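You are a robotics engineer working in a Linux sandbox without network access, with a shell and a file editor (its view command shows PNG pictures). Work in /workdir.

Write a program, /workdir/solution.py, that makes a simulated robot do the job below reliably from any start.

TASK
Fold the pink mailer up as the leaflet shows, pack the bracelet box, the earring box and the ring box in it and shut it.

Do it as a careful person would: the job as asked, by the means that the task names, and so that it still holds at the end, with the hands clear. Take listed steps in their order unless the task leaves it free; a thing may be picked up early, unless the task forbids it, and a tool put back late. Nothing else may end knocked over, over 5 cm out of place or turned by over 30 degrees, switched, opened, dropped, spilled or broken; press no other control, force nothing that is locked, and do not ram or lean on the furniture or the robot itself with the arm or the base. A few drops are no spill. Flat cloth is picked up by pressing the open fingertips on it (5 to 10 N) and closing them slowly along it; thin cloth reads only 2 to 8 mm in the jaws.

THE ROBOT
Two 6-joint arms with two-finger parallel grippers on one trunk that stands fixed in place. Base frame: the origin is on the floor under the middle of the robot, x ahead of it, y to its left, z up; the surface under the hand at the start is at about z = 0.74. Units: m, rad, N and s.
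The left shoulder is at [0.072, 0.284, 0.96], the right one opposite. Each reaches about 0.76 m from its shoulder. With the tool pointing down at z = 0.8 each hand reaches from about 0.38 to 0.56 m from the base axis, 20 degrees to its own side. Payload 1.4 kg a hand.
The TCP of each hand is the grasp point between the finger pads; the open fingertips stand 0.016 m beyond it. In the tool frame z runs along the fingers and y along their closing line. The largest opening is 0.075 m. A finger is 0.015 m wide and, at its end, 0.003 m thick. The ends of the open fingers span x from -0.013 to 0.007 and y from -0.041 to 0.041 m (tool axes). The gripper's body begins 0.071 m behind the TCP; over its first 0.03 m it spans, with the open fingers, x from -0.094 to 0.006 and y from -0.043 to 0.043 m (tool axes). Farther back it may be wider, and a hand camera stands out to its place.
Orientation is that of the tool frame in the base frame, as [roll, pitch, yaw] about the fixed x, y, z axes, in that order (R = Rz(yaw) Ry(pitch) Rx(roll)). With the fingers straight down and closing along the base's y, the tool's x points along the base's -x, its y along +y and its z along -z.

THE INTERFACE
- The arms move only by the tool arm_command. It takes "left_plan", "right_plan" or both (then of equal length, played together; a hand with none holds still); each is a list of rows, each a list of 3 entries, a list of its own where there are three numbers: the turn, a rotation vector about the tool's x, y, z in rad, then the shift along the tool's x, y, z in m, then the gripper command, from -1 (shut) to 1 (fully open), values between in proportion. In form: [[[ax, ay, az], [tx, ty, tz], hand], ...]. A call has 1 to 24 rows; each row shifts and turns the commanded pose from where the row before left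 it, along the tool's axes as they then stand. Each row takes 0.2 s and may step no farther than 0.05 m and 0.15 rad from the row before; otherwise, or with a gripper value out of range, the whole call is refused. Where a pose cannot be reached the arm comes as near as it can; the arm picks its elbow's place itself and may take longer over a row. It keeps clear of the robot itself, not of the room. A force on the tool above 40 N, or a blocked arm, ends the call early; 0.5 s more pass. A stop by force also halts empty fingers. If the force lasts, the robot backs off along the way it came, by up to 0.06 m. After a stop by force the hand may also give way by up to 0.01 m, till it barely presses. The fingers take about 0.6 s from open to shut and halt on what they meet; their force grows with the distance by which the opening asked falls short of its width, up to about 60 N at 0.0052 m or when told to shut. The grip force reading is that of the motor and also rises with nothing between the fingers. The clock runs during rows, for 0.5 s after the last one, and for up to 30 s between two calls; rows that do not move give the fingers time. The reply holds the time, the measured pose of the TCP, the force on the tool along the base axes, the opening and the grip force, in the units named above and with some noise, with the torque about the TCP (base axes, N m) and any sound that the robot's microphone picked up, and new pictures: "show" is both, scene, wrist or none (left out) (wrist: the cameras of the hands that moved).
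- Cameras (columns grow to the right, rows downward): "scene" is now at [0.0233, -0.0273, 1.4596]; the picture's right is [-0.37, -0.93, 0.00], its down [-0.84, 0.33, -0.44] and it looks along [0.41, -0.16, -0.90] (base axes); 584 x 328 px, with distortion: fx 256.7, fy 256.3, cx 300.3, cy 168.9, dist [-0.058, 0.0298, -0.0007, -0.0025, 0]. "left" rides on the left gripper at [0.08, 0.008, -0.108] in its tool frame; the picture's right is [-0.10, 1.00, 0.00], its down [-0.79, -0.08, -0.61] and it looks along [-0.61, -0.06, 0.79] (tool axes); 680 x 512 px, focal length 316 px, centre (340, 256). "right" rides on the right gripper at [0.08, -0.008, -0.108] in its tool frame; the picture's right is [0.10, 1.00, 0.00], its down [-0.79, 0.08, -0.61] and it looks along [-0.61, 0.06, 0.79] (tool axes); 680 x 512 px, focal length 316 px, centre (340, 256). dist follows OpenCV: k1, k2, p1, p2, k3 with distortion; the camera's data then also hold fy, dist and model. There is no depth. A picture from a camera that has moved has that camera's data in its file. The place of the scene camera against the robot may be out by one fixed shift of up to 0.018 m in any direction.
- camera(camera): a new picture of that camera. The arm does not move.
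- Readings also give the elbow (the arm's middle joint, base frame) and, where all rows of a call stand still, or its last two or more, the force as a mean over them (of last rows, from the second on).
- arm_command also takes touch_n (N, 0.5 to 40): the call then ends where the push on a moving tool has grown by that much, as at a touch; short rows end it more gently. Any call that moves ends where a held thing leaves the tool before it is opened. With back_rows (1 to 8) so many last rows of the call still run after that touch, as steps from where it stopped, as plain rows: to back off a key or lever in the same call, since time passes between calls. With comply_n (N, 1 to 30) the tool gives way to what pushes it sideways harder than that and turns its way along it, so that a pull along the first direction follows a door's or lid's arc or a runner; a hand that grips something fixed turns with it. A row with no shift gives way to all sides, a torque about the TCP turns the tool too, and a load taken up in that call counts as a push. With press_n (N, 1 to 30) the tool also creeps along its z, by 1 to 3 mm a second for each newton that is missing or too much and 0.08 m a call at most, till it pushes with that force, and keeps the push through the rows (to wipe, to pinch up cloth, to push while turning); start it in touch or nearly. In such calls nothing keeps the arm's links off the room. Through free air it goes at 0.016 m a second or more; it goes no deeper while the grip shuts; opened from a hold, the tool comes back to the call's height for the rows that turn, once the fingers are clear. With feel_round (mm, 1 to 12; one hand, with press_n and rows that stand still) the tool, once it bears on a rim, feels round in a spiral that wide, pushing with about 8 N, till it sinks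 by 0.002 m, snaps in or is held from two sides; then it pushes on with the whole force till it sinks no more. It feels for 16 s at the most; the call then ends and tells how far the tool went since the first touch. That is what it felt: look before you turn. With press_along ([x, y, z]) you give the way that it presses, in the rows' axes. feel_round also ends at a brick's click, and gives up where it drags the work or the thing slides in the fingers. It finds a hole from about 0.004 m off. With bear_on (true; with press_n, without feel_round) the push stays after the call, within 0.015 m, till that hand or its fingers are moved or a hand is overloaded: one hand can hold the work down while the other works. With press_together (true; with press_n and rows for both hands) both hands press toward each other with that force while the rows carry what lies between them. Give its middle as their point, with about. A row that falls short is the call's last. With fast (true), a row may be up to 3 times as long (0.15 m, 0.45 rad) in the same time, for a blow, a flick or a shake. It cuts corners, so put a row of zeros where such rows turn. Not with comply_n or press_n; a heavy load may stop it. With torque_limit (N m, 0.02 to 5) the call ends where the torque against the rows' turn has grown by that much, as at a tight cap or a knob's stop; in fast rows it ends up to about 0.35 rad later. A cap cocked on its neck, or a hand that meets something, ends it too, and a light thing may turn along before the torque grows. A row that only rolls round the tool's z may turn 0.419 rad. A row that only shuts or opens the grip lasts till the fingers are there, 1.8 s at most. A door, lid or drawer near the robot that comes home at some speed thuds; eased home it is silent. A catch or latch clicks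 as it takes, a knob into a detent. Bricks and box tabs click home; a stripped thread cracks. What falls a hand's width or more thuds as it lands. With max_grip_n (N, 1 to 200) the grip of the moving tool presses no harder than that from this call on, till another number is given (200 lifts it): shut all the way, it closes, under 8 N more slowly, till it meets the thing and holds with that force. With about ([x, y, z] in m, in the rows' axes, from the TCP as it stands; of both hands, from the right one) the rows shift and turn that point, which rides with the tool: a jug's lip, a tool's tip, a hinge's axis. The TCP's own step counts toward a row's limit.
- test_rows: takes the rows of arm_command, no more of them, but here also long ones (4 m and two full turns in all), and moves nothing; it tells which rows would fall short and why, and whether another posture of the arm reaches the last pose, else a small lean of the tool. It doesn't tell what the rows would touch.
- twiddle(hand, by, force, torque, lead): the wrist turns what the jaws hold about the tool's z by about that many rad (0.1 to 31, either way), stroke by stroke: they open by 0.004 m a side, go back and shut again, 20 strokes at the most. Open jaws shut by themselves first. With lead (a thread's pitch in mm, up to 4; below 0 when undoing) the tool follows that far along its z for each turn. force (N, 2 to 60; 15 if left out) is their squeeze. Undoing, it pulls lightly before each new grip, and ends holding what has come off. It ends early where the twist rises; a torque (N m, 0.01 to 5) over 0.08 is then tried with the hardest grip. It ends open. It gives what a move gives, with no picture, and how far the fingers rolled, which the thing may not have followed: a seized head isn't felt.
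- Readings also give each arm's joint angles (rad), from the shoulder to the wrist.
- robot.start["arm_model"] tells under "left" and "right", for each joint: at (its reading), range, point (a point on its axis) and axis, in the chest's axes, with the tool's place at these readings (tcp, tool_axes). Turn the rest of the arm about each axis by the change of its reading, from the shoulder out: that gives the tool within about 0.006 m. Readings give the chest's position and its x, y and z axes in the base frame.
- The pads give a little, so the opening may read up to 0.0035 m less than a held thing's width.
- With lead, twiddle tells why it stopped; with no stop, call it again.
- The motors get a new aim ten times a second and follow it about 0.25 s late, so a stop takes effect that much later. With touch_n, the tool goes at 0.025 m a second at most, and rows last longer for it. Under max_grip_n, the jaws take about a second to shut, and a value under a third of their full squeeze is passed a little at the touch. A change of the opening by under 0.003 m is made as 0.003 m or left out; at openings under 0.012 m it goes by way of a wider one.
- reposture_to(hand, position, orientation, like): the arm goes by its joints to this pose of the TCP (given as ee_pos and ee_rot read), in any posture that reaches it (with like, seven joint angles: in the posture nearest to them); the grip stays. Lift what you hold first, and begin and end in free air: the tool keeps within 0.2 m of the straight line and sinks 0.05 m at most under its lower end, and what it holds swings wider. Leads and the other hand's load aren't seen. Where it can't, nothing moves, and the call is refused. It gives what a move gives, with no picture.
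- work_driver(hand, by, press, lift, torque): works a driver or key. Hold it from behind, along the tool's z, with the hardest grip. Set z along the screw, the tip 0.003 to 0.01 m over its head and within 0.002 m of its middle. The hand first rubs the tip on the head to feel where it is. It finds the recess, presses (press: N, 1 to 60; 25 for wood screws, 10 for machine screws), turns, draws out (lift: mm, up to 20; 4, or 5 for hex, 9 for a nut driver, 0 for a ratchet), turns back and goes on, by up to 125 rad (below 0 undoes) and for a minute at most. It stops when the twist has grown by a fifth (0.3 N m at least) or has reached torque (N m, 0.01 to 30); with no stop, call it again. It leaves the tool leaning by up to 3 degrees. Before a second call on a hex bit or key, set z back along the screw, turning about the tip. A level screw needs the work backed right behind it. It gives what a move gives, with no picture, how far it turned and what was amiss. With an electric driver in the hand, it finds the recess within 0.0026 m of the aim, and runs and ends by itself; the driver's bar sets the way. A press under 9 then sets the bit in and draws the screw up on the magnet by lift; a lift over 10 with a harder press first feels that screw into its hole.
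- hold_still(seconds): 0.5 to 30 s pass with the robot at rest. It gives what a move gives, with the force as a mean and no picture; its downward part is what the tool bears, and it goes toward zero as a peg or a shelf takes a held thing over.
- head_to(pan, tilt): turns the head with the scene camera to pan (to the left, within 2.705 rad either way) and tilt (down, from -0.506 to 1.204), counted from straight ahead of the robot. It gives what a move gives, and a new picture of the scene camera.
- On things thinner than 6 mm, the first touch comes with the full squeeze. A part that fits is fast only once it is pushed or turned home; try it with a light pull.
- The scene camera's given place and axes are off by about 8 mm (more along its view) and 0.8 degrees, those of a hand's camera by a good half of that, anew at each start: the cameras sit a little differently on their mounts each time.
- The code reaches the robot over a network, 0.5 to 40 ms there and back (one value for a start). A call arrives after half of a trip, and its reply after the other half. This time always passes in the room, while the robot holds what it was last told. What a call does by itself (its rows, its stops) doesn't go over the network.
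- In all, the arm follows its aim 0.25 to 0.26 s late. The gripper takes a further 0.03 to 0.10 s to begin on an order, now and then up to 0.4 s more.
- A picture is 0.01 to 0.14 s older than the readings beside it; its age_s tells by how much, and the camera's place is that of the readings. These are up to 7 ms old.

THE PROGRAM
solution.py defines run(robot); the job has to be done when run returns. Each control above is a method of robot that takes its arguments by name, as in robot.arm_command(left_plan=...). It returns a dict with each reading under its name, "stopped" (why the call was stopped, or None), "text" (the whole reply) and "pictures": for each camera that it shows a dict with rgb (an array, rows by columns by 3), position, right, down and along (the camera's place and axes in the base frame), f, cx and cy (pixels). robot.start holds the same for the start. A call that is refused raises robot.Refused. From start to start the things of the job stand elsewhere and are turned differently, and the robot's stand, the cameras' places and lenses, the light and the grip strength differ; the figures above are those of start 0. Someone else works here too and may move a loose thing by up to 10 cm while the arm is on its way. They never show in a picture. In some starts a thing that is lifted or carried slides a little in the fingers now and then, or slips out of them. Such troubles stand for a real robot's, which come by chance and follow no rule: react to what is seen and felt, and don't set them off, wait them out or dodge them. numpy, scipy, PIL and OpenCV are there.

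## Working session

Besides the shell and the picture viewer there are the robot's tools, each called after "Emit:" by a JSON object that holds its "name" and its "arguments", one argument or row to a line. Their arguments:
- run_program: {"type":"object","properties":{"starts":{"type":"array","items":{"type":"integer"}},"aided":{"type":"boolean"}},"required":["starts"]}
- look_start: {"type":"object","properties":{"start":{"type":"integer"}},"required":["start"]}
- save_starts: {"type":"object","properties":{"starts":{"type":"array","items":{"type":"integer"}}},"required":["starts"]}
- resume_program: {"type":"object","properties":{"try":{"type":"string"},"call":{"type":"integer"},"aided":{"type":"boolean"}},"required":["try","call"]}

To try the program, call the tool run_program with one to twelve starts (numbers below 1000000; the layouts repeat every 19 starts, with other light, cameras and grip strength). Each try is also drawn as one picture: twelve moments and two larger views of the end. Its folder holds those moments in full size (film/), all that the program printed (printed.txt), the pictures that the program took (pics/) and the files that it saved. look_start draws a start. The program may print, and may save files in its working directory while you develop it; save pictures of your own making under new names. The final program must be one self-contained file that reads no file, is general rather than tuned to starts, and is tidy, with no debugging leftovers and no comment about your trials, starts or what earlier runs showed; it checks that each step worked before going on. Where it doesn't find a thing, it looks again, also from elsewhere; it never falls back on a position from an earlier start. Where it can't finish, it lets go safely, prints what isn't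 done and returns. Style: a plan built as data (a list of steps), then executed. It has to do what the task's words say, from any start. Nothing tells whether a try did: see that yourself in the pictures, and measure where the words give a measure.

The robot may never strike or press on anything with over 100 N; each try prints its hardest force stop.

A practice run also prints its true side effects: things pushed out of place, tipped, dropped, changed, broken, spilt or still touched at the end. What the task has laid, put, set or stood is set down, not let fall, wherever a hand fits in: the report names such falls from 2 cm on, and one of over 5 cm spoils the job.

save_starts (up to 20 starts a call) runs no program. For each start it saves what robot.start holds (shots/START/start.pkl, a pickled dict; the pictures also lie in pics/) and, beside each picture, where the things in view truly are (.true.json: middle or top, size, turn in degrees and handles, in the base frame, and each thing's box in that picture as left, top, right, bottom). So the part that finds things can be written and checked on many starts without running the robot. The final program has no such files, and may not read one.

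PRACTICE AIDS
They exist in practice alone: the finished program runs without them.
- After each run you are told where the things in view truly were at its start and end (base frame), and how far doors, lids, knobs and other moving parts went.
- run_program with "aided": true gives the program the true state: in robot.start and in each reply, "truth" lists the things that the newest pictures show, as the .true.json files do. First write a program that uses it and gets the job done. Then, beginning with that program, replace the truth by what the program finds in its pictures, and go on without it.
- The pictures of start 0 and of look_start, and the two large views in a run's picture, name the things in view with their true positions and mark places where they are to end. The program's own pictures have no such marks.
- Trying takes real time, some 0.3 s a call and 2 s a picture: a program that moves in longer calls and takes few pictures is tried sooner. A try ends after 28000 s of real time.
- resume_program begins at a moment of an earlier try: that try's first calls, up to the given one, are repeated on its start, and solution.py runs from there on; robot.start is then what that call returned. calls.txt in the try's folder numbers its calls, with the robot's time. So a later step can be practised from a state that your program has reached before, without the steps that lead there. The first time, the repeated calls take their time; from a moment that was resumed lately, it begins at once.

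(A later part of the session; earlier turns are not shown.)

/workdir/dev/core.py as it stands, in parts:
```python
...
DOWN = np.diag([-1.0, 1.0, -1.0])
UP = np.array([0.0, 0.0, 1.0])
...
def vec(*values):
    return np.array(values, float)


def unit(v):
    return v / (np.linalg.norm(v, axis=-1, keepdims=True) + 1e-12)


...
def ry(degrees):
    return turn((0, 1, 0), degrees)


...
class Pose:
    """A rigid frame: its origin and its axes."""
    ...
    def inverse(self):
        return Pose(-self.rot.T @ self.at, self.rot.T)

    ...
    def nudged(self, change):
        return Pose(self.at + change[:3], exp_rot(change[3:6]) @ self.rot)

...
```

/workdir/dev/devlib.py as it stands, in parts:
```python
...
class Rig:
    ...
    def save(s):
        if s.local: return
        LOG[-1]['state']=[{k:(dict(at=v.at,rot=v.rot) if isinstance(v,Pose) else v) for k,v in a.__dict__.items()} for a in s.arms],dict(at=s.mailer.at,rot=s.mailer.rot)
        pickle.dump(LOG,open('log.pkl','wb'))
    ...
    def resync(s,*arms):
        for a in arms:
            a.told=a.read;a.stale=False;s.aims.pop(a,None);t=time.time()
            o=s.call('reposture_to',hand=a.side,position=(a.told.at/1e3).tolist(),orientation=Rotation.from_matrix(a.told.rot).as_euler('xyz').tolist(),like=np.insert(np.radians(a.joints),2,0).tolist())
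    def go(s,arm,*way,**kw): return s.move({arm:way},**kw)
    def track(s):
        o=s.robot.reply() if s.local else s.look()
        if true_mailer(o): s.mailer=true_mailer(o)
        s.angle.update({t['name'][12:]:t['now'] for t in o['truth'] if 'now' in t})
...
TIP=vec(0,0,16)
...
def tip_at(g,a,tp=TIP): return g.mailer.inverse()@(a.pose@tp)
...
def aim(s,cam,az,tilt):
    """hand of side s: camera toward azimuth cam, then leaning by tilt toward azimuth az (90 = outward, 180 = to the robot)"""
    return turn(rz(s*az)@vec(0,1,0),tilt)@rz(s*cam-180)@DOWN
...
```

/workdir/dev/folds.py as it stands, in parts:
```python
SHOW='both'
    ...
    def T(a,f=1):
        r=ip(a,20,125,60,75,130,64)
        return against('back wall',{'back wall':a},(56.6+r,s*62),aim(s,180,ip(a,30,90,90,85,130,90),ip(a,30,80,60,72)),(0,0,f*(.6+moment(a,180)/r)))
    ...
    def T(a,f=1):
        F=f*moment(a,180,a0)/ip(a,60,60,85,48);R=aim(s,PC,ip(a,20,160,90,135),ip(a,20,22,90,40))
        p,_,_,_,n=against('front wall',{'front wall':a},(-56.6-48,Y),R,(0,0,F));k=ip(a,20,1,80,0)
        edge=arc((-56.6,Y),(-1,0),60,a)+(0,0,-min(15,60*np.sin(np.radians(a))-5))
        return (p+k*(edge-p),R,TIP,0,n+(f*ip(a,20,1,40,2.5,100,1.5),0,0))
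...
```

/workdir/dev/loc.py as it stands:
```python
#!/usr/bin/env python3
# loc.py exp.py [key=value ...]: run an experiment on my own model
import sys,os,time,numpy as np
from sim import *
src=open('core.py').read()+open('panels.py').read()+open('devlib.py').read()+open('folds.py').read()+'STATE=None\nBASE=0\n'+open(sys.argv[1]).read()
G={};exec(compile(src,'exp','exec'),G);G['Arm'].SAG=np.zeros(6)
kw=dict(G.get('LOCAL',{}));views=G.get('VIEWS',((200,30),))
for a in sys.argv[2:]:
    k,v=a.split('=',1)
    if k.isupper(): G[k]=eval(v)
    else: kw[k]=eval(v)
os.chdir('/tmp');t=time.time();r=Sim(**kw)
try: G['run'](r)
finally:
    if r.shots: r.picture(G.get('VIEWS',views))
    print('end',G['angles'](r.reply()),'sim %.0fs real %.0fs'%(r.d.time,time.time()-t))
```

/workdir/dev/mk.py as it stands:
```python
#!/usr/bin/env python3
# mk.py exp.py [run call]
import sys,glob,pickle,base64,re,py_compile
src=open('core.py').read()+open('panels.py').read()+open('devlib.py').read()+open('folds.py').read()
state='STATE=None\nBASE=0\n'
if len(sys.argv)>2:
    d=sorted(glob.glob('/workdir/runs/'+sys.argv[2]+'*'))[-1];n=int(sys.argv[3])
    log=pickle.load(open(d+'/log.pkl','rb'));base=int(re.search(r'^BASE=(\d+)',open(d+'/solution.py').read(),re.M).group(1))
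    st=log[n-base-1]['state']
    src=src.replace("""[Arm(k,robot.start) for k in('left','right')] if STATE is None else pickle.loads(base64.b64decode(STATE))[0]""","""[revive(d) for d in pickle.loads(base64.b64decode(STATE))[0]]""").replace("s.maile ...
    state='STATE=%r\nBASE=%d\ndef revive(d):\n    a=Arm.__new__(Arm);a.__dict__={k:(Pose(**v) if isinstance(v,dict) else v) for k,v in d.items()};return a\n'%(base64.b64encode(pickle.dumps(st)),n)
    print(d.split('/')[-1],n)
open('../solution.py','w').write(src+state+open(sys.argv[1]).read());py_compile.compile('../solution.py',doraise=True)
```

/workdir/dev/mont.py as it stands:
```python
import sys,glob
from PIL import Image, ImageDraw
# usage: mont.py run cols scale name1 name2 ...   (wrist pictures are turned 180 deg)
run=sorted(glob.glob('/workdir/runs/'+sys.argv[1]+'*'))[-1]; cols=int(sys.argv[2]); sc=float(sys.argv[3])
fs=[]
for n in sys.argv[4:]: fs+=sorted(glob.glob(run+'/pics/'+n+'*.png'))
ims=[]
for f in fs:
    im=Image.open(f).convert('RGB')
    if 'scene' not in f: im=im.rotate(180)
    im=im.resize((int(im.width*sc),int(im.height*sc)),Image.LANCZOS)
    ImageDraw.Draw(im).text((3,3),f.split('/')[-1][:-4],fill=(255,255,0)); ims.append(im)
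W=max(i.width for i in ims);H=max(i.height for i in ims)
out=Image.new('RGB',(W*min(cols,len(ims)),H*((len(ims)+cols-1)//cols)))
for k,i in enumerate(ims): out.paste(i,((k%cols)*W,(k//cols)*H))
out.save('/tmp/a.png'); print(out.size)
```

Emit:
{"name": "resume_program", "arguments": {
  "try": "053_start13",
  "call": 267,
  "aided": true
}}

```text
start 13: the program ran to its end; ended at 553 s after 8 calls; force stops 0; side effects: order box left dust is still touched; order box left back ear is still touched; picture: runs/054_start13/film.png
truly, at the start (base frame, m): pink mailer middle [0.421, 0.005, 0.741], turned -97.0 degrees; bracelet box middle [0.419, -0.299, 0.749], turned 132.0 degrees; pink mailer inside top [0.425, 0.005, 0.743], turned -97.0 degrees; earring box middle [0.318, -0.262, 0.749], turned -94.0 degrees; ring box middle [0.395, 0.36, 0.75], turned -80.0 degrees; pink mailer left front ear middle [0.35, 0.129, 0.741], turned to -0.0 degrees (shut 90.0, open 0.0); pink mailer right wall top middle [0.403, -0.152, 0.741], turned to 0.0 degrees (shut 90.0, open 0.0); pink mailer right inner wall middle [0.399, -0.185, 0.741], turned to 0.0 degrees (shut 90.0, open 0.0); pink mailer right outer wall middle [0.407, -0.118, 0.741], turned to -0.0 degrees (shut 90.0, open 0.0); pink mailer right front ear middle [0.323, -0.099, 0.741], turned to -0.0 degrees (shut 90.0, open 0.0); pink mailer front wall middle [0.335, 0.015, 0.741], turned to 0.0 degrees (shut 90.0, open 0.0); pink mailer left outer wall middle [0.436, 0.128, 0.741], turned to -0.0 degrees (shut 90.0, open 0.0); pink mailer left wall top middle [0.44, 0.162, 0.741], turned to 0.0 degrees (shut 90.0, open 0.0); pink mailer right back ear middle [0.493, -0.119, 0.741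], turned to 0.0 degrees (shut 90.0, open 0.0); pink mailer left inner wall middle [0.444, 0.195, 0.741], turned to 0.0 degrees (shut 90.0, open 0.0); pink mailer left back ear middle [0.52, 0.109, 0.741], turned to 0.0 degrees (shut 90.0, open 0.0)
truly, at the end (base frame, m): pink mailer middle [0.419, -0.02, 0.741], turned -80.0 degrees; bracelet box middle [0.419, -0.299, 0.749], turned 132.0 degrees; pink mailer inside top [0.423, -0.019, 0.743], turned -80.0 degrees; earring box middle [0.318, -0.271, 0.749], turned -106.0 degrees; ring box middle [0.395, 0.36, 0.75], turned -80.0 degrees; pink mailer left back ear middle [0.434, 0.074, 0.77], turned to 91.0 degrees (shut 90.0, open 0.0); pink mailer right wall top middle [0.434, -0.11, 0.804], turned to 57.5 degrees (shut 90.0, open 0.0); pink mailer right lid wing middle [0.5, -0.111, 0.857], turned to 13.7 degrees (shut 90.0, open 0.0); pink mailer left lid wing middle [0.47, 0.095, 0.856], turned to -2.3 degrees (shut 90.0, open 0.0); pink mailer right inner wall middle [0.431, -0.089, 0.783], turned to 84.2 degrees (shut 90.0, open 0.0); pink mailer left front ear middle [0.368, 0.065, 0.774], turned to 85.2 degrees (shut 90.0, open 0.0); pink mailer right outer wall middle [0.435, -0.112, 0.772], turned to 88.7 degrees (shut 90.0, open 0.0); pink mailer right back ear middle [0.464, -0.103, 0.77], turned to 89.5 degrees (shut 90.0, open 0.0); pink mailer left outer wall middle [0.398, 0.102, 0.742], turned to 0.1 degrees (shut 90.0, open 0.0); pink mailer right front ear middle [0.399, -0.115, 0.774], turned to 89.3 degrees (shut 90.0, open 0.0); pink mailer back wall middle [0.474, -0.01, 0.772], turned to 91.5 degrees (shut 90.0, open 0.0)
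truly, parts that move: pink mailer left front ear turns from 90 (shut) to 0 (open) degrees: -0 at the start, -0 to 85.2 on the way, 85.2 at the end; pink mailer right wall top turns from 90 (shut) to 0 (open) degrees: 0 at the start, 0 to 70.1 on the way, 57.5 at the end; pink mailer right inner wall turns from 90 (shut) to 0 (open) degrees: 0 at the start, 0 to 121.9 on the way, 84.2 at the end; pink mailer right outer wall turns from 90 (shut) to 0 (open) degrees: -0 at the start, -0 to 90.5 on the way, 88.7 at the end; pink mailer right front ear turns from 90 (shut) to 0 (open) degrees: -0 at the start, -0 to 90 on the way, 89.3 at the end; pink mailer front wall turns from 90 (shut) to 0 (open) degrees: 0 at the start, 0 to 82.5 on the way, 82.5 at the end; pink mailer left outer wall turns from 90 (shut) to 0 (open) degrees: -0 at the start, -0 to 0.1 on the way, 0.1 at the end; pink mailer left wall top turns from 90 (shut) to 0 (open) degrees: 0 at the start, 0 to 0 on the way, 0 at the end
268 look Lbe=91 Lfe=85 Rbe=90 Rfe=90 Ri=122 Ro=90 Rt=54 b=92 lid=-17 M416,-19,741 8 t0
269 sq r(-40,-90,67) e(-2,-1,1) F(-6,-2,5) w9 Lbe=90 Lfe=85 Lw=-2 Rbe=90 Rfe=90 Ri=121 Ro=90 Rt=58 b=92 lid=-17 M419,-20,741 10 t0  
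    [90.5, 58.0, 121.1] 269.6 0.0093 8.5
270 F15 r(-42,-91,62) e(-4,-1,-1) F(-3,-1,26) w9 Lbe=90 Lfe=85 Lw=-2 Rbe=90 Rfe=90 Ri=113 Ro=90 Rt=67 b=91 lid=-17 M419,-20,741 10 t0  
    [90.1, 66.8, 113.1] 270.0 0.009 8.5
271 F24 r(-47,-93,56) e(-9,-3,-7) F(4,4,26) w9 Lbe=90 Lfe=85 Lw=-2 Rbe=90 Rfe=90 Ri=111 Ro=90 Rt=69 b=91 lid=-17 M419,-20,742 10 t0  
    [90.0, 69.0, 111.0] 270.0 0.0093 8.3
272 F32 r(-48,-94,54) e(-10,-4,-9) F(5,5,36) w9 Lbe=91 Lfe=85 Lw=-3 Rbe=90 Rfe=90 Ri=110 Ro=90 Rt=70 b=91 lid=-17 M419,-20,742 10 t1  
    [89.9, 70.1, 109.9] 269.9 0.0093 9.3
273 ease r(-39,-90,67) e(-1,-1,-1) F(-1,0,-4) w9 Lbe=91 Lfe=85 Lw=-2 Rbe=90 Rfe=90 Ri=110 Ro=90 Rt=70 b=91 lid=-17 M419,-20,741 10 t0  
    [90.0, 69.9, 110.1] 270.0 0.0093 8.9
274 open r(-39,-90,67) e(-1,-1,-1) F(2,1,-2) w40 Lbe=91 Lfe=85 Lw=-2 Rbe=90 Rfe=89 Ri=104 Ro=89 Rt=58 b=92 lid=-17 M419,-20,741 10 t0  
    [88.9, 58.5, 103.6] 251.0 0.0402 0.3
275 up r(-38,-89,148) e(0,0,-2) F(0,-1,-2) w40 Lbe=91 Lfe=85 Lw=-2 Rbe=90 Rfe=89 Ri=84 Ro=89 Rt=58 Rw=14 b=92 M419,-20,741 10 t0  
    [88.7, 57.5, 84.2] 230.4 0.0402 0.1
```

```bash
cd /workdir/dev; cat > e32.py <<'E'
def run(robot):
    g=Rig(robot);L,R=g.arms;P,H=R,L;s=P.sign;SHOW='scene';g.track()
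    Q=ry(-48)@DOWN;PALM=vec(6,0,-62);at=lambda z:vec(-38,s*89.5,z)
    def say(o):
        d={t['name'][12:]:t.get('now') for t in o.get('truth',[])};v=[d.get('right '+k,0) for k in('outer wall','wall top','inner wall')];print('   ',v,round(sum(v),1),o['right_width'],o['right_grip_force'])
    for F in(35,55): say(g.go(P,None,None,None,max_grip_n=F,tag='sq',show=SHOW))
    for w in(13,0,13,0): say(g.go(P,(None,None,PALM,w,(0,0,-0)),None,None,max_grip_n=55,tag='w',show=SHOW))
E
./mk.py e32.py 053_start13 274
```

```text
053_start13 274
```

Emit:
{"name": "resume_program", "arguments": {
  "try": "053_start13",
  "call": 274,
  "aided": true
}}

```text
start 13: the program crashed; ended at 559 s after 6 calls; force stops 1, the hardest at 42 N; side effects: order box right side is still touched; order box right inner is still touched; order box right roll is still touched; picture: runs/055_start13/film.png
truly, at the start (base frame, m): pink mailer middle [0.421, 0.005, 0.741], turned -97.0 degrees; bracelet box middle [0.419, -0.299, 0.749], turned 132.0 degrees; pink mailer inside top [0.425, 0.005, 0.743], turned -97.0 degrees; earring box middle [0.318, -0.262, 0.749], turned -94.0 degrees; ring box middle [0.395, 0.36, 0.75], turned -80.0 degrees; pink mailer left front ear middle [0.35, 0.129, 0.741], turned to -0.0 degrees (shut 90.0, open 0.0); pink mailer right wall top middle [0.403, -0.152, 0.741], turned to 0.0 degrees (shut 90.0, open 0.0); pink mailer right inner wall middle [0.399, -0.185, 0.741], turned to 0.0 degrees (shut 90.0, open 0.0); pink mailer right outer wall middle [0.407, -0.118, 0.741], turned to -0.0 degrees (shut 90.0, open 0.0); pink mailer right front ear middle [0.323, -0.099, 0.741], turned to -0.0 degrees (shut 90.0, open 0.0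); pink mailer front wall middle [0.335, 0.015, 0.741], turned to 0.0 degrees (shut 90.0, open 0.0); pink mailer left outer wall middle [0.436, 0.128, 0.741], turned to -0.0 degrees (shut 90.0, open 0.0); pink mailer left wall top middle [0.44, 0.162, 0.741], turned to 0.0 degrees (shut 90.0, open 0.0); pink mailer right back ear middle [0.493, -0.119, 0.741], turned to 0.0 degrees (shut 90.0, open 0.0); pink mailer left inner wall middle [0.444, 0.195, 0.741], turned to 0.0 degrees (shut 90.0, open 0.0); pink mailer left back ear middle [0.52, 0.109, 0.741], turned to 0.0 degrees (shut 90.0, open 0.0)
truly, at the end (base frame, m): pink mailer middle [0.42, -0.019, 0.742], turned -83.0 degrees; pink mailer inside top [0.424, -0.018, 0.743], turned -83.0 degrees; earring box middle [0.318, -0.271, 0.749], turned -106.0 degrees; ring box middle [0.395, 0.36, 0.75], turned -80.0 degrees; pink mailer right inner wall middle [0.431, -0.103, 0.776], turned to 112.0 degrees (shut 90.0, open 0.0); pink mailer right outer wall middle [0.432, -0.111, 0.772], turned to 89.9 degrees (shut 90.0, open 0.0); pink mailer right back ear middle [0.462, -0.104, 0.77], turned to 89.5 degrees (shut 90.0, open 0.0); pink mailer right wall top middle [0.432, -0.108, 0.804], turned to 63.3 degrees (shut 90.0, open 0.0); pink mailer right front ear middle [0.396, -0.113, 0.774], turned to 89.5 degrees (shut 90.0, open 0.0); pink mailer left back ear middle [0.439, 0.076, 0.77], turned to 85.2 degrees (shut 90.0, open 0.0); pink mailer left lid wing middle [0.477, 0.094, 0.856], turned to -0.9 degrees (shut 90.0, open 0.0); pink mailer left front ear middle [0.373, 0.068, 0.774], turned to 85.1 degrees (shut 90.0, open 0.0); pink mailer left outer wall middle [0.404, 0.104, 0.742], turned to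 -0.0 degrees (shut 90.0, open 0.0); pink mailer back wall middle [0.476, -0.012, 0.772], turned to 90.9 degrees (shut 90.0, open 0.0); pink mailer right lid wing middle [0.498, -0.113, 0.857], turned to 13.6 degrees (shut 90.0, open 0.0); pink mailer left wall top middle [0.4, 0.138, 0.742], turned to 0.9 degrees (shut 90.0, open 0.0)
truly, parts that move: pink mailer left front ear turns from 90 (shut) to 0 (open) degrees: -0 at the start, -0 to 85.2 on the way, 85.1 at the end; pink mailer right wall top turns from 90 (shut) to 0 (open) degrees: 0 at the start, 0 to 69.7 on the way, 63.3 at the end; pink mailer right inner wall turns from 90 (shut) to 0 (open) degrees: 0 at the start, 0 to 121.9 on the way, 112 at the end; pink mailer right outer wall turns from 90 (shut) to 0 (open) degrees: -0 at the start, -0 to 90.5 on the way, 89.9 at the end; pink mailer right front ear turns from 90 (shut) to 0 (open) degrees: -0 at the start, -0 to 90 on the way, 89.5 at the end; pink mailer front wall turns from 90 (shut) to 0 (open) degrees: 0 at the start, 0 to 82.5 on the way, 82.5 at the end; pink mailer left outer wall turns from 90 (shut) to 0 (open) degrees: -0 at the start, -0 to 0.1 on the way, -0 at the end; pink mailer left wall top turns from 90 (shut) to 0 (open) degrees: 0 at the start, 0 to 0.9 on the way, 0.9 at the end
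275 look Lbe=91 Lfe=85 Rbe=90 Rfe=90 Ri=109 Ro=90 Rw=14 b=91 lid=-17 M416,-19,741 8 t0
276 sq r(7,-90,8) e(7,-90,8) F(9,4,27) w10 Lbe=91 Lfe=85 Rbe=90 Rfe=90 Ri=109 Ro=90 Rw=14 b=91 lid=-17 M416,-19,742 8 t0  
    [89.8, 0, 109.4] 199.2 0.0099 32.3
277 sq r(7,-91,8) e(7,-91,8) F(9,3,27) w9 Lbe=91 Lfe=85 Rbe=90 Rfe=90 Ri=110 Ro=90 Rw=14 b=91 lid=-17 M415,-19,741 8 t0  
    [89.9, 0, 109.7] 199.6 0.0087 58.1
278 w r(-55,-89,54) e(50,21,31) F(-3,-1,37) w13 Lbe=91 Lfe=85 Rbe=90 Rfe=90 Ri=109 Ro=90 Rw=14 b=91 lid=-17 M415,-19,741 8 t0  
    [89.8, 0, 108.8] 198.6 0.0129 0.0
279 w r(-45,-88,64) e(60,22,40) F(-4,-2,14) w8 Lbe=91 Lfe=85 Rbe=90 Rfe=90 Ri=111 Ro=90 Rw=14 b=91 lid=-17 M420,-18,743 8 t2 stopped in row 1 (right hand): the force on the tool passed its limit at 42 N (the readings are from after the stop); the commande 
    [90.0, 0, 110.8] 200.8 0.0084 58.4
280 w r(-43,-88,66) e(2,0,3) F(1,1,-2) w13 Lbe=85 Lfe=85 Rbe=90 Rfe=90 Ri=112 Ro=90 Rw=14 b=91 lid=-17 M420,-19,742 7 t0 right hand out of reach, approached as far as the arm can: row 1 (row 1: the arm can't take that pose from this posture; short by  
Traceback (most recent call last):
  File "solution.py", line 700, in run
    for w in(13,0,13,0): say(g.go(P,(None,None,PALM,w,(0,0,-0)),None,None,max_grip_n=55,tag='w',show=SHOW))
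                             ~~~~^^^^^^^^^^^^^^^^^^^^^^^^^^^^^^^^^^^^^^^^^^^^^^^^^^^^^^^^^^^^^^^^^^^^^^^^^
  File "solution.py", line 426, in go
    def go(s,arm,*way,**kw): return s.move({arm:way},**kw)
                                    ~~~~~~^^^^^^^^^^^^^^^^
  File "solution.py", line 419, in move
    if 'out of reach' in ex and not s.local: raise Trouble('short')
                                             ^^^^^^^^^^^^^^^^^^^^^^
<run_path>.Trouble: short
```

```bash
cd /workdir/dev; cat > e32.py <<'E'
def cam_at(g,a,eye,target,up):
    z=unit(vec(*target)-eye);y=-vec(*up);y=unit(y-z*(y@z));C=Pose(eye,np.c_[np.cross(y,z),y,z]);T=C@a.mount.nudged(a.errors[9:]).inverse()
    return (T@TIP,T.rot,TIP,75)
def run(robot):
    g=Rig(robot);L,R=g.arms;P,H=R,L;s=P.sign
    if g.local: g.track()
    p=tip_at(g,L)
    g.go(L,(p+(0,0,25),None,TIP,0),(p+(0,30,80),None,TIP,0),tag='up',show='scene');g.resync(L)
    for w in ((vec(-35,-5,95),aim(1,100,90,25),TIP,75),(vec(-45,25,75),aim(1,120,100,10),TIP,75),):
        pass
    W=[(vec(0,100,150),aim(1,120,120,20),TIP,75),(vec(-25,15,80),aim(1,100,100,15),TIP,75),(vec(-25,10,50),aim(1,100,100,15),TIP,50)]
    for w in W: g.go(L,w,None,tag='look',show='wrist')
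    g.go(L,W[1],W[0],(vec(50,240,120),aim(1,180,180,30),TIP,75),tag='look')
    for w in((vec(65,222,32),aim(1,180,180,50),TIP,75),(vec(-25,135,32),aim(1,95,95,50),TIP,75)):
        g.go(L,(w[0]+60*UP,)+w[1:],w,None,tag='look',show='wrist');g.go(L,(w[0]+60*UP,)+w[1:])
LOCAL=dict(mailer=(416,-19,8),rest={'right lid wing':18,'back wall':90,'lid':-15,'front wall':83,'right inner wall':90,'right wall top':90,'right outer wall':90,'left inner wall':20,'right front ear':90,'left front ear':85,'right back ear':90,'left back ear':85},latched=('right',));VIEWS=((180,5),(270,5))
E
python3 - <<'E'
s=open('/workdir/dev/e32.py').read().replace("    if g.local: g.track()\n","    if g.local: g.track();Q=ry(-48)@DOWN;g.go(R,((15,-90,150),Q,TIP,20),((15,-90,20),Q,TIP,20));g.go(L,((25,72,150),aim(1,270,90,40),TIP,0),((25,72,64),aim(1,270,90,40),TIP,0))\n")
open('/workdir/dev/e32.py','w').write(s)
E
./loc.py e32.py | ./f2
```

```text
1 r(15,-90,20) e(0,0,0) F(-1,-1,2) w20 Rbe=90 Rfe=90 Ri=90 Ro=90 Rt=90 b=90 f=83 
 IK miss left 4 [ 15.2 23.1 112. 26.6 53.8 118. ]
 IK miss left 4 [ 15.2 26.7 114.4 20.6 53.8 118. ]
 IK miss left 4 [ 15.2 30.8 116.1 14.8 53.8 118. ]
 IK miss left 4 [ 15.2 35.4 117.1 9.2 53.8 118. ]
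2 l(23,72,64) e(-2,0,0) F(-1,0,1) Rbe=90 Rfe=90 Ri=90 Ro=90 Rt=90 b=89 f=83 
 IK miss left 4 [ 15.3 31.1 116.8 13.8 53.8 118. ]
3 up l(23,102,143) e(0,0,-1) F(1,-1,-1) Rbe=90 Rfe=90 Ri=90 Ro=90 Rt=90 b=89 f=83 
5 look l(0,100,150) e(0,0,0) F(4,-3,0) w75 Rbe=90 Rfe=90 Ri=90 Ro=90 Rt=90 b=89 f=83 
6 look l(-22,22,79) e(3,7,-1) F(-2,6,0) w75 Rbe=90 Rfe=90 Ri=90 Ro=90 Rt=90 b=89 f=83 Lbody~Rwrist2:3 Lbody~Rwrist2!:28 Lm2~Rwrist2!:16
7 look l(-23,10,55) e(2,0,5) F(-1,3,5) w50 Rbe=90 Rfe=90 Ri=90 Ro=90 Rt=90 b=88 f=83 Lbody~Rbody:4 Lbody~Rbody!:31 Lbody~Rwrist2:12 Lbody~Rwrist2!:23
8 look l(50,240,120) e(0,0,0) F(4,-2,-1) w75 Rbe=90 Rfe=90 Ri=90 Ro=90 Rt=90 b=88 f=81 Lbody~Rbody:3 Lbody~Rwrist2!:28 Lm0~fw:1 Lm2~Rwrist2!:16 rfe~rwt:1
9 look l(65,222,32) e(0,0,0) F(-1,1,2) w75 Rbe=90 Rfe=90 Ri=90 Ro=90 Rt=90 b=88 f=81 rfe~rwt:1
10 l(66,222,92) e(1,0,0) F(2,0,-2) w75 Rbe=90 Rfe=90 Ri=90 Ro=90 Rt=90 b=88 f=81 rfe~rwt:1
11 look l(-25,136,32) e(0,1,0) F(-1,1,2) w75 Rbe=90 Rfe=90 Ri=90 Ro=90 Rt=90 b=88 f=81 rfe~rwt:1
12 l(-24,135,92) e(1,0,0) F(2,0,-2) w75 Rbe=90 Rfe=90 Ri=90 Ro=90 Rt=90 b=88 f=81 rfe~rwt:1
end Rbe=90 Rfe=90 Ri=90 Ro=90 Rt=90 b=88 f=81 sim 28s real 4s
```

```bash
cd /workdir/dev; cat > e32.py <<'E'
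def run(robot):
    g=Rig(robot);L,R=g.arms;P,H=R,L;s=P.sign
    p=tip_at(g,L)
    g.go(L,(p+(0,0,25),aim(1,260,90,40),TIP,0),(p+(0,30,80),None,TIP,0),tag='up',show='scene');g.resync(L);g.track()
    g.go(L,(vec(0,160,150),aim(1,200,120,20),TIP,75),(vec(50,240,120),aim(1,180,180,30),TIP,75),tag='look')
    for w in((vec(65,222,32),aim(1,180,180,50),TIP,75),(vec(85,205,52),aim(1,180,180,50),TIP,75),(vec(-25,135,32),aim(1,95,95,50),TIP,75)):
        g.go(L,(w[0]+60*UP,)+w[1:],w,None,tag='look',show='wrist');g.go(L,(w[0]+60*UP,)+w[1:])
    g.go(L,(vec(-25,-10,90),aim(1,100,100,35),TIP,75),tag='look',show='wrist')
E
./mk.py e32.py 054_start13 275
```

```text
054_start13 275
```

Emit:
{"name": "resume_program", "arguments": {
  "try": "054_start13",
  "call": 275,
  "aided": true
}}

```text
start 13: the program ran to its end; ended at 570 s after 11 calls; force stops 0; side effects: none; picture: runs/056_start13/film.png
truly, at the start (base frame, m): pink mailer middle [0.421, 0.005, 0.741], turned -97.0 degrees; bracelet box middle [0.419, -0.299, 0.749], turned 132.0 degrees; pink mailer inside top [0.425, 0.005, 0.743], turned -97.0 degrees; earring box middle [0.318, -0.262, 0.749], turned -94.0 degrees; ring box middle [0.395, 0.36, 0.75], turned -80.0 degrees; pink mailer left front ear middle [0.35, 0.129, 0.741], turned to -0.0 degrees (shut 90.0, open 0.0); pink mailer right wall top middle [0.403, -0.152, 0.741], turned to 0.0 degrees (shut 90.0, open 0.0); pink mailer right inner wall middle [0.399, -0.185, 0.741], turned to 0.0 degrees (shut 90.0, open 0.0); pink mailer right outer wall middle [0.407, -0.118, 0.741], turned to -0.0 degrees (shut 90.0, open 0.0); pink mailer right front ear middle [0.323, -0.099, 0.741], turned to -0.0 degrees (shut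 90.0, open 0.0); pink mailer front wall middle [0.335, 0.015, 0.741], turned to 0.0 degrees (shut 90.0, open 0.0); pink mailer left outer wall middle [0.436, 0.128, 0.741], turned to -0.0 degrees (shut 90.0, open 0.0); pink mailer left wall top middle [0.44, 0.162, 0.741], turned to 0.0 degrees (shut 90.0, open 0.0); pink mailer right back ear middle [0.493, -0.119, 0.741], turned to 0.0 degrees (shut 90.0, open 0.0); pink mailer left inner wall middle [0.444, 0.195, 0.741], turned to 0.0 degrees (shut 90.0, open 0.0); pink mailer left back ear middle [0.52, 0.109, 0.741], turned to 0.0 degrees (shut 90.0, open 0.0)
truly, at the end (base frame, m): pink mailer middle [0.418, -0.02, 0.741], turned -80.0 degrees; bracelet box middle [0.419, -0.299, 0.749], turned 132.0 degrees; pink mailer inside top [0.422, -0.019, 0.743], turned -80.0 degrees; earring box middle [0.318, -0.271, 0.749], turned -106.0 degrees; ring box middle [0.395, 0.36, 0.75], turned -80.0 degrees; pink mailer right inner wall middle [0.436, -0.12, 0.806], turned to 71.2 degrees (shut 90.0, open 0.0); pink mailer right wall top middle [0.441, -0.148, 0.793], turned to 38.4 degrees (shut 90.0, open 0.0); pink mailer front wall middle [0.359, -0.03, 0.771], turned to 82.6 degrees (shut 90.0, open 0.0); pink mailer right lid wing middle [0.523, -0.107, 0.854], turned to 14.3 degrees (shut 90.0, open 0.0); pink mailer right back ear middle [0.471, -0.104, 0.775], turned to 84.8 degrees (shut 90.0, open 0.0); pink mailer right front ear middle [0.399, -0.116, 0.774], turned to 85.6 degrees (shut 90.0, open 0.0); pink mailer right outer wall middle [0.438, -0.13, 0.766], turned to 52.5 degrees (shut 90.0, open 0.0); pink mailer back wall middle [0.479, -0.009, 0.772], turned to 80.0 degrees (shut 90.0, open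 0.0); pink mailer lid middle [0.509, -0.004, 0.851], turned to -17.1 degrees (shut 90.0, open 0.0); pink mailer left back ear middle [0.439, 0.077, 0.775], turned to 85.2 degrees (shut 90.0, open 0.0); pink mailer left lid wing middle [0.492, 0.099, 0.851], turned to -1.4 degrees (shut 90.0, open 0.0)
truly, parts that move: pink mailer left front ear turns from 90 (shut) to 0 (open) degrees: -0 at the start, -0 to 85.2 on the way, 85.2 at the end; pink mailer right wall top turns from 90 (shut) to 0 (open) degrees: 0 at the start, 0 to 70.1 on the way, 38.4 at the end; pink mailer right inner wall turns from 90 (shut) to 0 (open) degrees: 0 at the start, 0 to 121.9 on the way, 71.2 at the end; pink mailer right outer wall turns from 90 (shut) to 0 (open) degrees: -0 at the start, -0 to 90.5 on the way, 52.5 at the end; pink mailer right front ear turns from 90 (shut) to 0 (open) degrees: -0 at the start, -0 to 90 on the way, 85.6 at the end; pink mailer front wall turns from 90 (shut) to 0 (open) degrees: 0 at the start, 0 to 82.6 on the way, 82.6 at the end; pink mailer left outer wall turns from 90 (shut) to 0 (open) degrees: -0 at the start, -0 to 0.1 on the way, 0.1 at the end; pink mailer left wall top turns from 90 (shut) to 0 (open) degrees: 0 at the start, 0 to 0.9 on the way, 0.9 at the end
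276 up l(23,104,126) e(-1,3,-8) F(1,0,-4) w0 Lbe=85 Lfe=85 Rbe=85 Rfe=86 Ri=71 Ro=52 Rt=38 Rw=14 b=80 lid=-17 M418,-20,741 10 t0  
278 look Lbe=85 Lfe=85 Rbe=85 Rfe=86 Ri=71 Ro=52 Rt=38 Rw=14 b=80 lid=-17 M418,-20,741 10 t0
279 look l(48,239,120) e(-2,-1,0) F(3,-2,1) w75   
280 look l(65,221,32) e(0,-1,0) F(-1,0,4) w75 Lbe=85 Li=20 Rfe=86 Ri=71 Ro=52 Rt=38 Rw=14 b=80 lid=-17 M418,-20,741 10 t0  
281  l(64,222,90) e(-1,0,-2) F(0,1,-4) w75   
282 look l(84,203,53) e(-1,-2,1) F(1,0,2) w75 Lbe=85 Li=20 Rfe=86 Ri=71 Ro=52 Rt=38 Rw=14 lid=-17 M418,-20,741 10 t0  
283  l(84,204,109) e(-1,-1,-3) F(2,1,-4) w75   
284 look l(-26,135,33) e(-1,0,1) F(-1,1,3) w75 Lbe=85 Lfe=85 Li=20 Rbe=85 Rfe=86 Ri=71 Ro=52 Rt=38 Rw=14 M418,-20,741 10 t0  
285  l(-26,136,91) e(-1,1,-1) F(2,-1,-3) w75   
286 look l(-25,-11,91) e(0,-1,1) F(-5,5,0) w75 Lbe=85 Rbe=85 Rfe=86 Ri=71 Ro=52 Rt=38 Rw=14 b=80 f=83 lid=-17 M418,-20,741 10 t0
```

```bash
cd /workdir/dev; python3 mont.py 056 2 1.0 '*_left'
```

```text
(1360, 1024)
```

View /tmp/a.png

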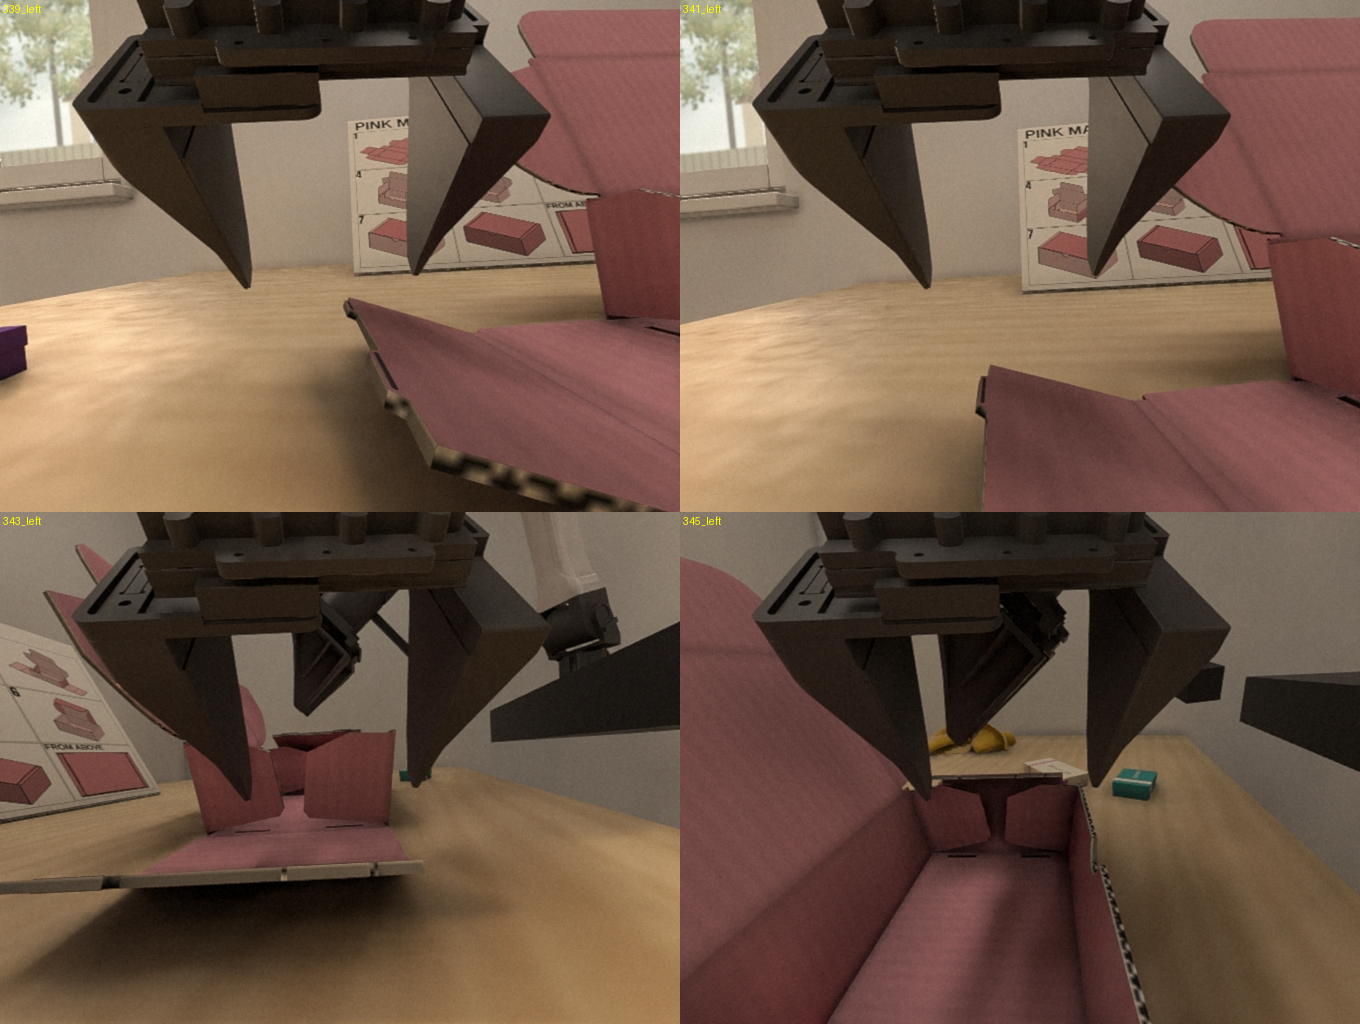

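```bash
cd /workdir/dev; python3 - <<'E'
from PIL import Image
d='/workdir/runs/056_start13/pics/'
a=Image.open(d+'339_left.png').rotate(180).crop((335,290,455,470)).resize((480,720),Image.BICUBIC)
b=Image.open(d+'341_left.png').rotate(180).crop((280,355,340,445)).resize((480,720),Image.BICUBIC)
import numpy as np
o=Image.new('RGB',(960,720));o.paste(a,(0,0));o.paste(b,(480,0))
Image.fromarray((255*(np.array(o)/255.)**.7).astype('uint8')).save('/tmp/a.png')
E
```

```text
(no output)
```

View /tmp/a.png

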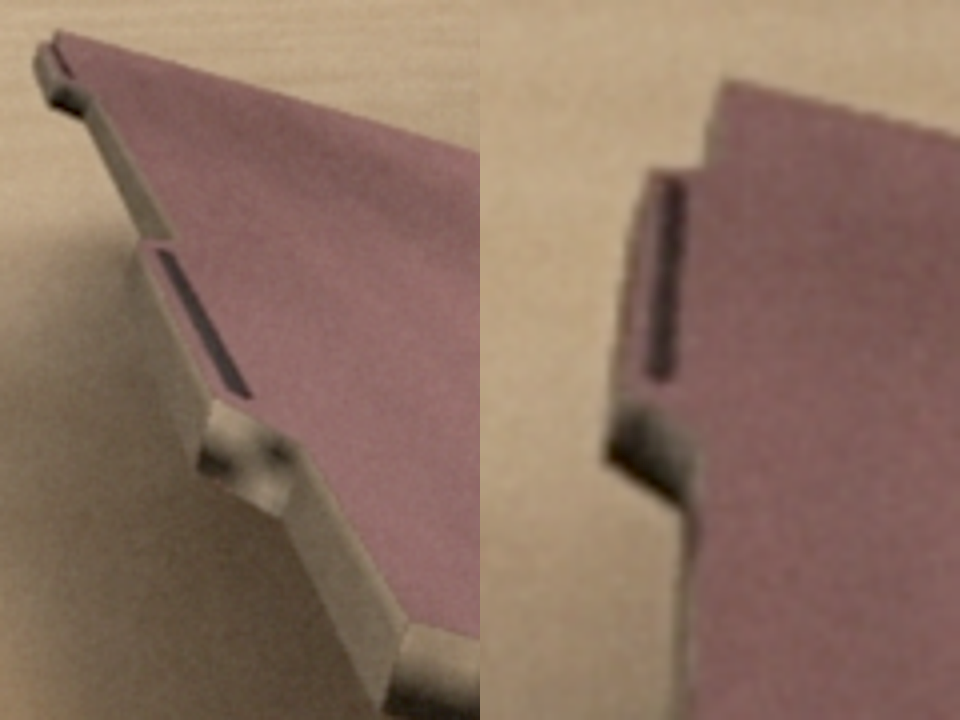

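```bash
cd /workdir/dev; cat > e32.py <<'E'
def run(robot):
    g=Rig(robot);L,R=g.arms;P,H=R,L;s=P.sign;SHOW='scene';g.track()
    Q=ry(-48)@DOWN;PALM=vec(6,0,-62);at=lambda z:vec(-38,s*89.5,z)
    def say(o):
        d={t['name'][12:]:t.get('now') for t in o.get('truth',[])};v=[d.get('right '+k,0) for k in('outer wall','wall top','inner wall')];print('   ',v,round(sum(v),1),o['right_width'],o['right_grip_force'])
    say(g.go(P,(at(66),Q,PALM,0),None,None,None,max_grip_n=10,tag='sq',show=SHOW))
    p=tip_at(g,L)
    say(g.go(L,(p+(6,0,10),aim(1,260,90,40),TIP,0),(p+(8,0,25),None,TIP,0),(p+(0,30,80),None,TIP,0),tag='up',show='scene'));g.resync(L);g.track()
    for F in(12,20,28,36,44):
        o=g.go(P,(at(63),Q,PALM,0,(0,0,-F)),None,None,tag='F%d'%F,show=SHOW);say(o)
        if o['stopped'] or P.force[2]>31: break
    say(g.go(P,(at(68),Q,PALM,0),None,tag='ease',show=SHOW))
    say(g.go(P,(at(68),Q,PALM,40),None,None,max_grip_n=200,tag='open',show=SHOW))
    say(g.go(P,(at(150),Q,PALM,40),None,tag='up',show='both'))
E
./mk.py e32.py 053_start13 267
```

```text
053_start13 267
```

Emit:
{"name": "resume_program", "arguments": {
  "try": "053_start13",
  "call": 267,
  "aided": true
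}}

```text
start 13: the program ran to its end; ended at 555 s after 11 calls; force stops 0; side effects: none; picture: runs/057_start13/film.png
truly, at the start (base frame, m): pink mailer middle [0.421, 0.005, 0.741], turned -97.0 degrees; bracelet box middle [0.419, -0.299, 0.749], turned 132.0 degrees; pink mailer inside top [0.425, 0.005, 0.743], turned -97.0 degrees; earring box middle [0.318, -0.262, 0.749], turned -94.0 degrees; ring box middle [0.395, 0.36, 0.75], turned -80.0 degrees; pink mailer left front ear middle [0.35, 0.129, 0.741], turned to -0.0 degrees (shut 90.0, open 0.0); pink mailer right wall top middle [0.403, -0.152, 0.741], turned to 0.0 degrees (shut 90.0, open 0.0); pink mailer right inner wall middle [0.399, -0.185, 0.741], turned to 0.0 degrees (shut 90.0, open 0.0); pink mailer right outer wall middle [0.407, -0.118, 0.741], turned to -0.0 degrees (shut 90.0, open 0.0); pink mailer right front ear middle [0.323, -0.099, 0.741], turned to -0.0 degrees (shut 90.0, open 0.0); pink mailer front wall middle [0.335, 0.015, 0.741], turned to 0.0 degrees (shut 90.0, open 0.0); pink mailer left outer wall middle [0.436, 0.128, 0.741], turned to -0.0 degrees (shut 90.0, open 0.0); pink mailer left wall top middle [0.44, 0.162, 0.741], turned to 0.0 degrees (shut 90.0, open 0.0); pink mailer right back ear middle [0.493, -0.119, 0.741], turned to 0.0 degrees (shut 90.0, open 0.0); pink mailer left inner wall middle [0.444, 0.195, 0.741], turned to 0.0 degrees (shut 90.0, open 0.0); pink mailer left back ear middle [0.52, 0.109, 0.741], turned to 0.0 degrees (shut 90.0, open 0.0)
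truly, at the end (base frame, m): pink mailer middle [0.426, -0.019, 0.741], turned -80.0 degrees; bracelet box middle [0.419, -0.299, 0.749], turned 132.0 degrees; pink mailer inside top [0.43, -0.018, 0.743], turned -80.0 degrees; earring box middle [0.318, -0.271, 0.749], turned -106.0 degrees; ring box middle [0.395, 0.36, 0.75], turned -80.0 degrees; pink mailer right wall top middle [0.441, -0.108, 0.803], turned to 83.2 degrees (shut 90.0, open 0.0); pink mailer right lid wing middle [0.507, -0.11, 0.857], turned to 13.5 degrees (shut 90.0, open 0.0); pink mailer left lid wing middle [0.478, 0.096, 0.856], turned to -1.4 degrees (shut 90.0, open 0.0); pink mailer right inner wall middle [0.44, -0.104, 0.773], turned to 96.1 degrees (shut 90.0, open 0.0); pink mailer right outer wall middle [0.442, -0.111, 0.772], turned to 89.6 degrees (shut 90.0, open 0.0); pink mailer right back ear middle [0.471, -0.102, 0.77], turned to 89.5 degrees (shut 90.0, open 0.0); pink mailer right front ear middle [0.409, -0.113, 0.772], turned to 89.5 degrees (shut 90.0, open 0.0); pink mailer lid middle [0.495, -0.007, 0.855], turned to -16.7 degrees (shut 90.0, open 0.0); pink mailer left back ear middle [0.441, 0.077, 0.77], turned to 85.2 degrees (shut 90.0, open 0.0); pink mailer left front ear middle [0.378, 0.067, 0.772], turned to 85.1 degrees (shut 90.0, open 0.0); pink mailer back wall middle [0.481, -0.009, 0.772], turned to 91.2 degrees (shut 90.0, open 0.0)
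truly, parts that move: pink mailer left front ear turns from 90 (shut) to 0 (open) degrees: -0 at the start, -0 to 85.2 on the way, 85.1 at the end; pink mailer right wall top turns from 90 (shut) to 0 (open) degrees: 0 at the start, 0 to 84.4 on the way, 83.2 at the end; pink mailer right inner wall turns from 90 (shut) to 0 (open) degrees: 0 at the start, 0 to 121.9 on the way, 96.1 at the end; pink mailer right outer wall turns from 90 (shut) to 0 (open) degrees: -0 at the start, -0 to 90.5 on the way, 89.6 at the end; pink mailer right front ear turns from 90 (shut) to 0 (open) degrees: -0 at the start, -0 to 90 on the way, 89.5 at the end; pink mailer front wall turns from 90 (shut) to 0 (open) degrees: 0 at the start, 0 to 87.8 on the way, 87.8 at the end; pink mailer left outer wall turns from 90 (shut) to 0 (open) degrees: -0 at the start, -0 to 0.1 on the way, 0.1 at the end; pink mailer left wall top turns from 90 (shut) to 0 (open) degrees: 0 at the start, 0 to 0 on the way, 0 at the end
268 look Lbe=91 Lfe=85 Rbe=90 Rfe=90 Ri=122 Ro=90 Rt=54 b=92 lid=-17 M416,-19,741 8 t0
269 sq r(-40,-90,67) e(-2,-1,1) F(-6,-2,5) w9 Lbe=90 Lfe=85 Lw=-2 Rbe=90 Rfe=90 Ri=121 Ro=90 Rt=58 b=92 lid=-17 M419,-20,741 10 t0  
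    [90.5, 58.0, 121.1] 269.6 0.0093 8.5
270 up l(24,104,129) e(-1,1,-5) F(2,-2,-2) w0 Lbe=85 Lfe=85 Rbe=90 Rfe=90 Ri=120 Ro=90 Rt=60 Rw=10 b=91 f=82 M422,-19,741 9 t0  
    [90.4, 59.7, 119.8] 269.9 0.009 7.4
272 look Lbe=85 Lfe=85 Rbe=90 Rfe=90 Ri=120 Ro=90 Rt=60 Rw=10 b=91 f=82 M422,-19,741 9 t0
273 F12 r(-44,-91,62) e(-6,-1,-1) F(-10,0,28) w9 Lbe=85 Lfe=85 Rbe=90 Rfe=90 Ri=112 Ro=90 Rt=68 Rw=13 b=91 f=82 M424,-18,742 9 t1  
    [90.1, 68.2, 111.8] 270.1 0.009 7.8
274 F20 r(-48,-92,56) e(-10,-3,-7) F(-4,1,28) w9 Lbe=85 Lfe=85 Rbe=90 Rfe=90 Ri=103 Ro=90 Rt=77 Rw=14 b=91 f=83 M424,-18,744 9 t1  
    [90.0, 77.0, 103.3] 270.3 0.0093 9.4
275 F28 r(-50,-93,54) e(-12,-3,-9) F(-1,2,32) w9 Lbe=85 Lfe=85 Rbe=90 Rfe=90 Ri=99 Ro=90 Rt=81 Rw=14 b=91 f=83 M423,-18,744 10 t2 heard: click, click 
    [89.9, 81.1, 99.3] 270.3 0.0093 8.9
276 ease r(-39,-91,67) e(-1,-1,-1) F(3,2,-4) w9 Lbe=85 Lfe=85 Rbe=90 Rfe=90 Ri=96 Ro=90 Rt=84 Rw=14 b=91 f=88 M426,-19,743 10 t1  
    [89.6, 84.4, 96.0] 270.0 0.0093 9.1
277 open r(-38,-89,68) e(0,0,0) F(-1,-1,-1) w40 Lbe=85 Lfe=85 Rbe=90 Rfe=90 Ri=96 Ro=90 Rt=83 Rw=14 b=91 f=88 M426,-19,741 10 t0  
    [89.6, 83.2, 96.1] 268.9 0.0402 0.1
278 up r(-38,-90,148) e(0,0,-2) F(0,-1,-4) w40 Lbe=85 Lfe=85 Rbe=90 Rfe=90 Ri=96 Ro=90 Rt=83 Rw=14 b=91 lid=-17 M426,-19,741 10 t0  
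    [89.6, 83.2, 96.1] 268.9 0.0402 0.1
```

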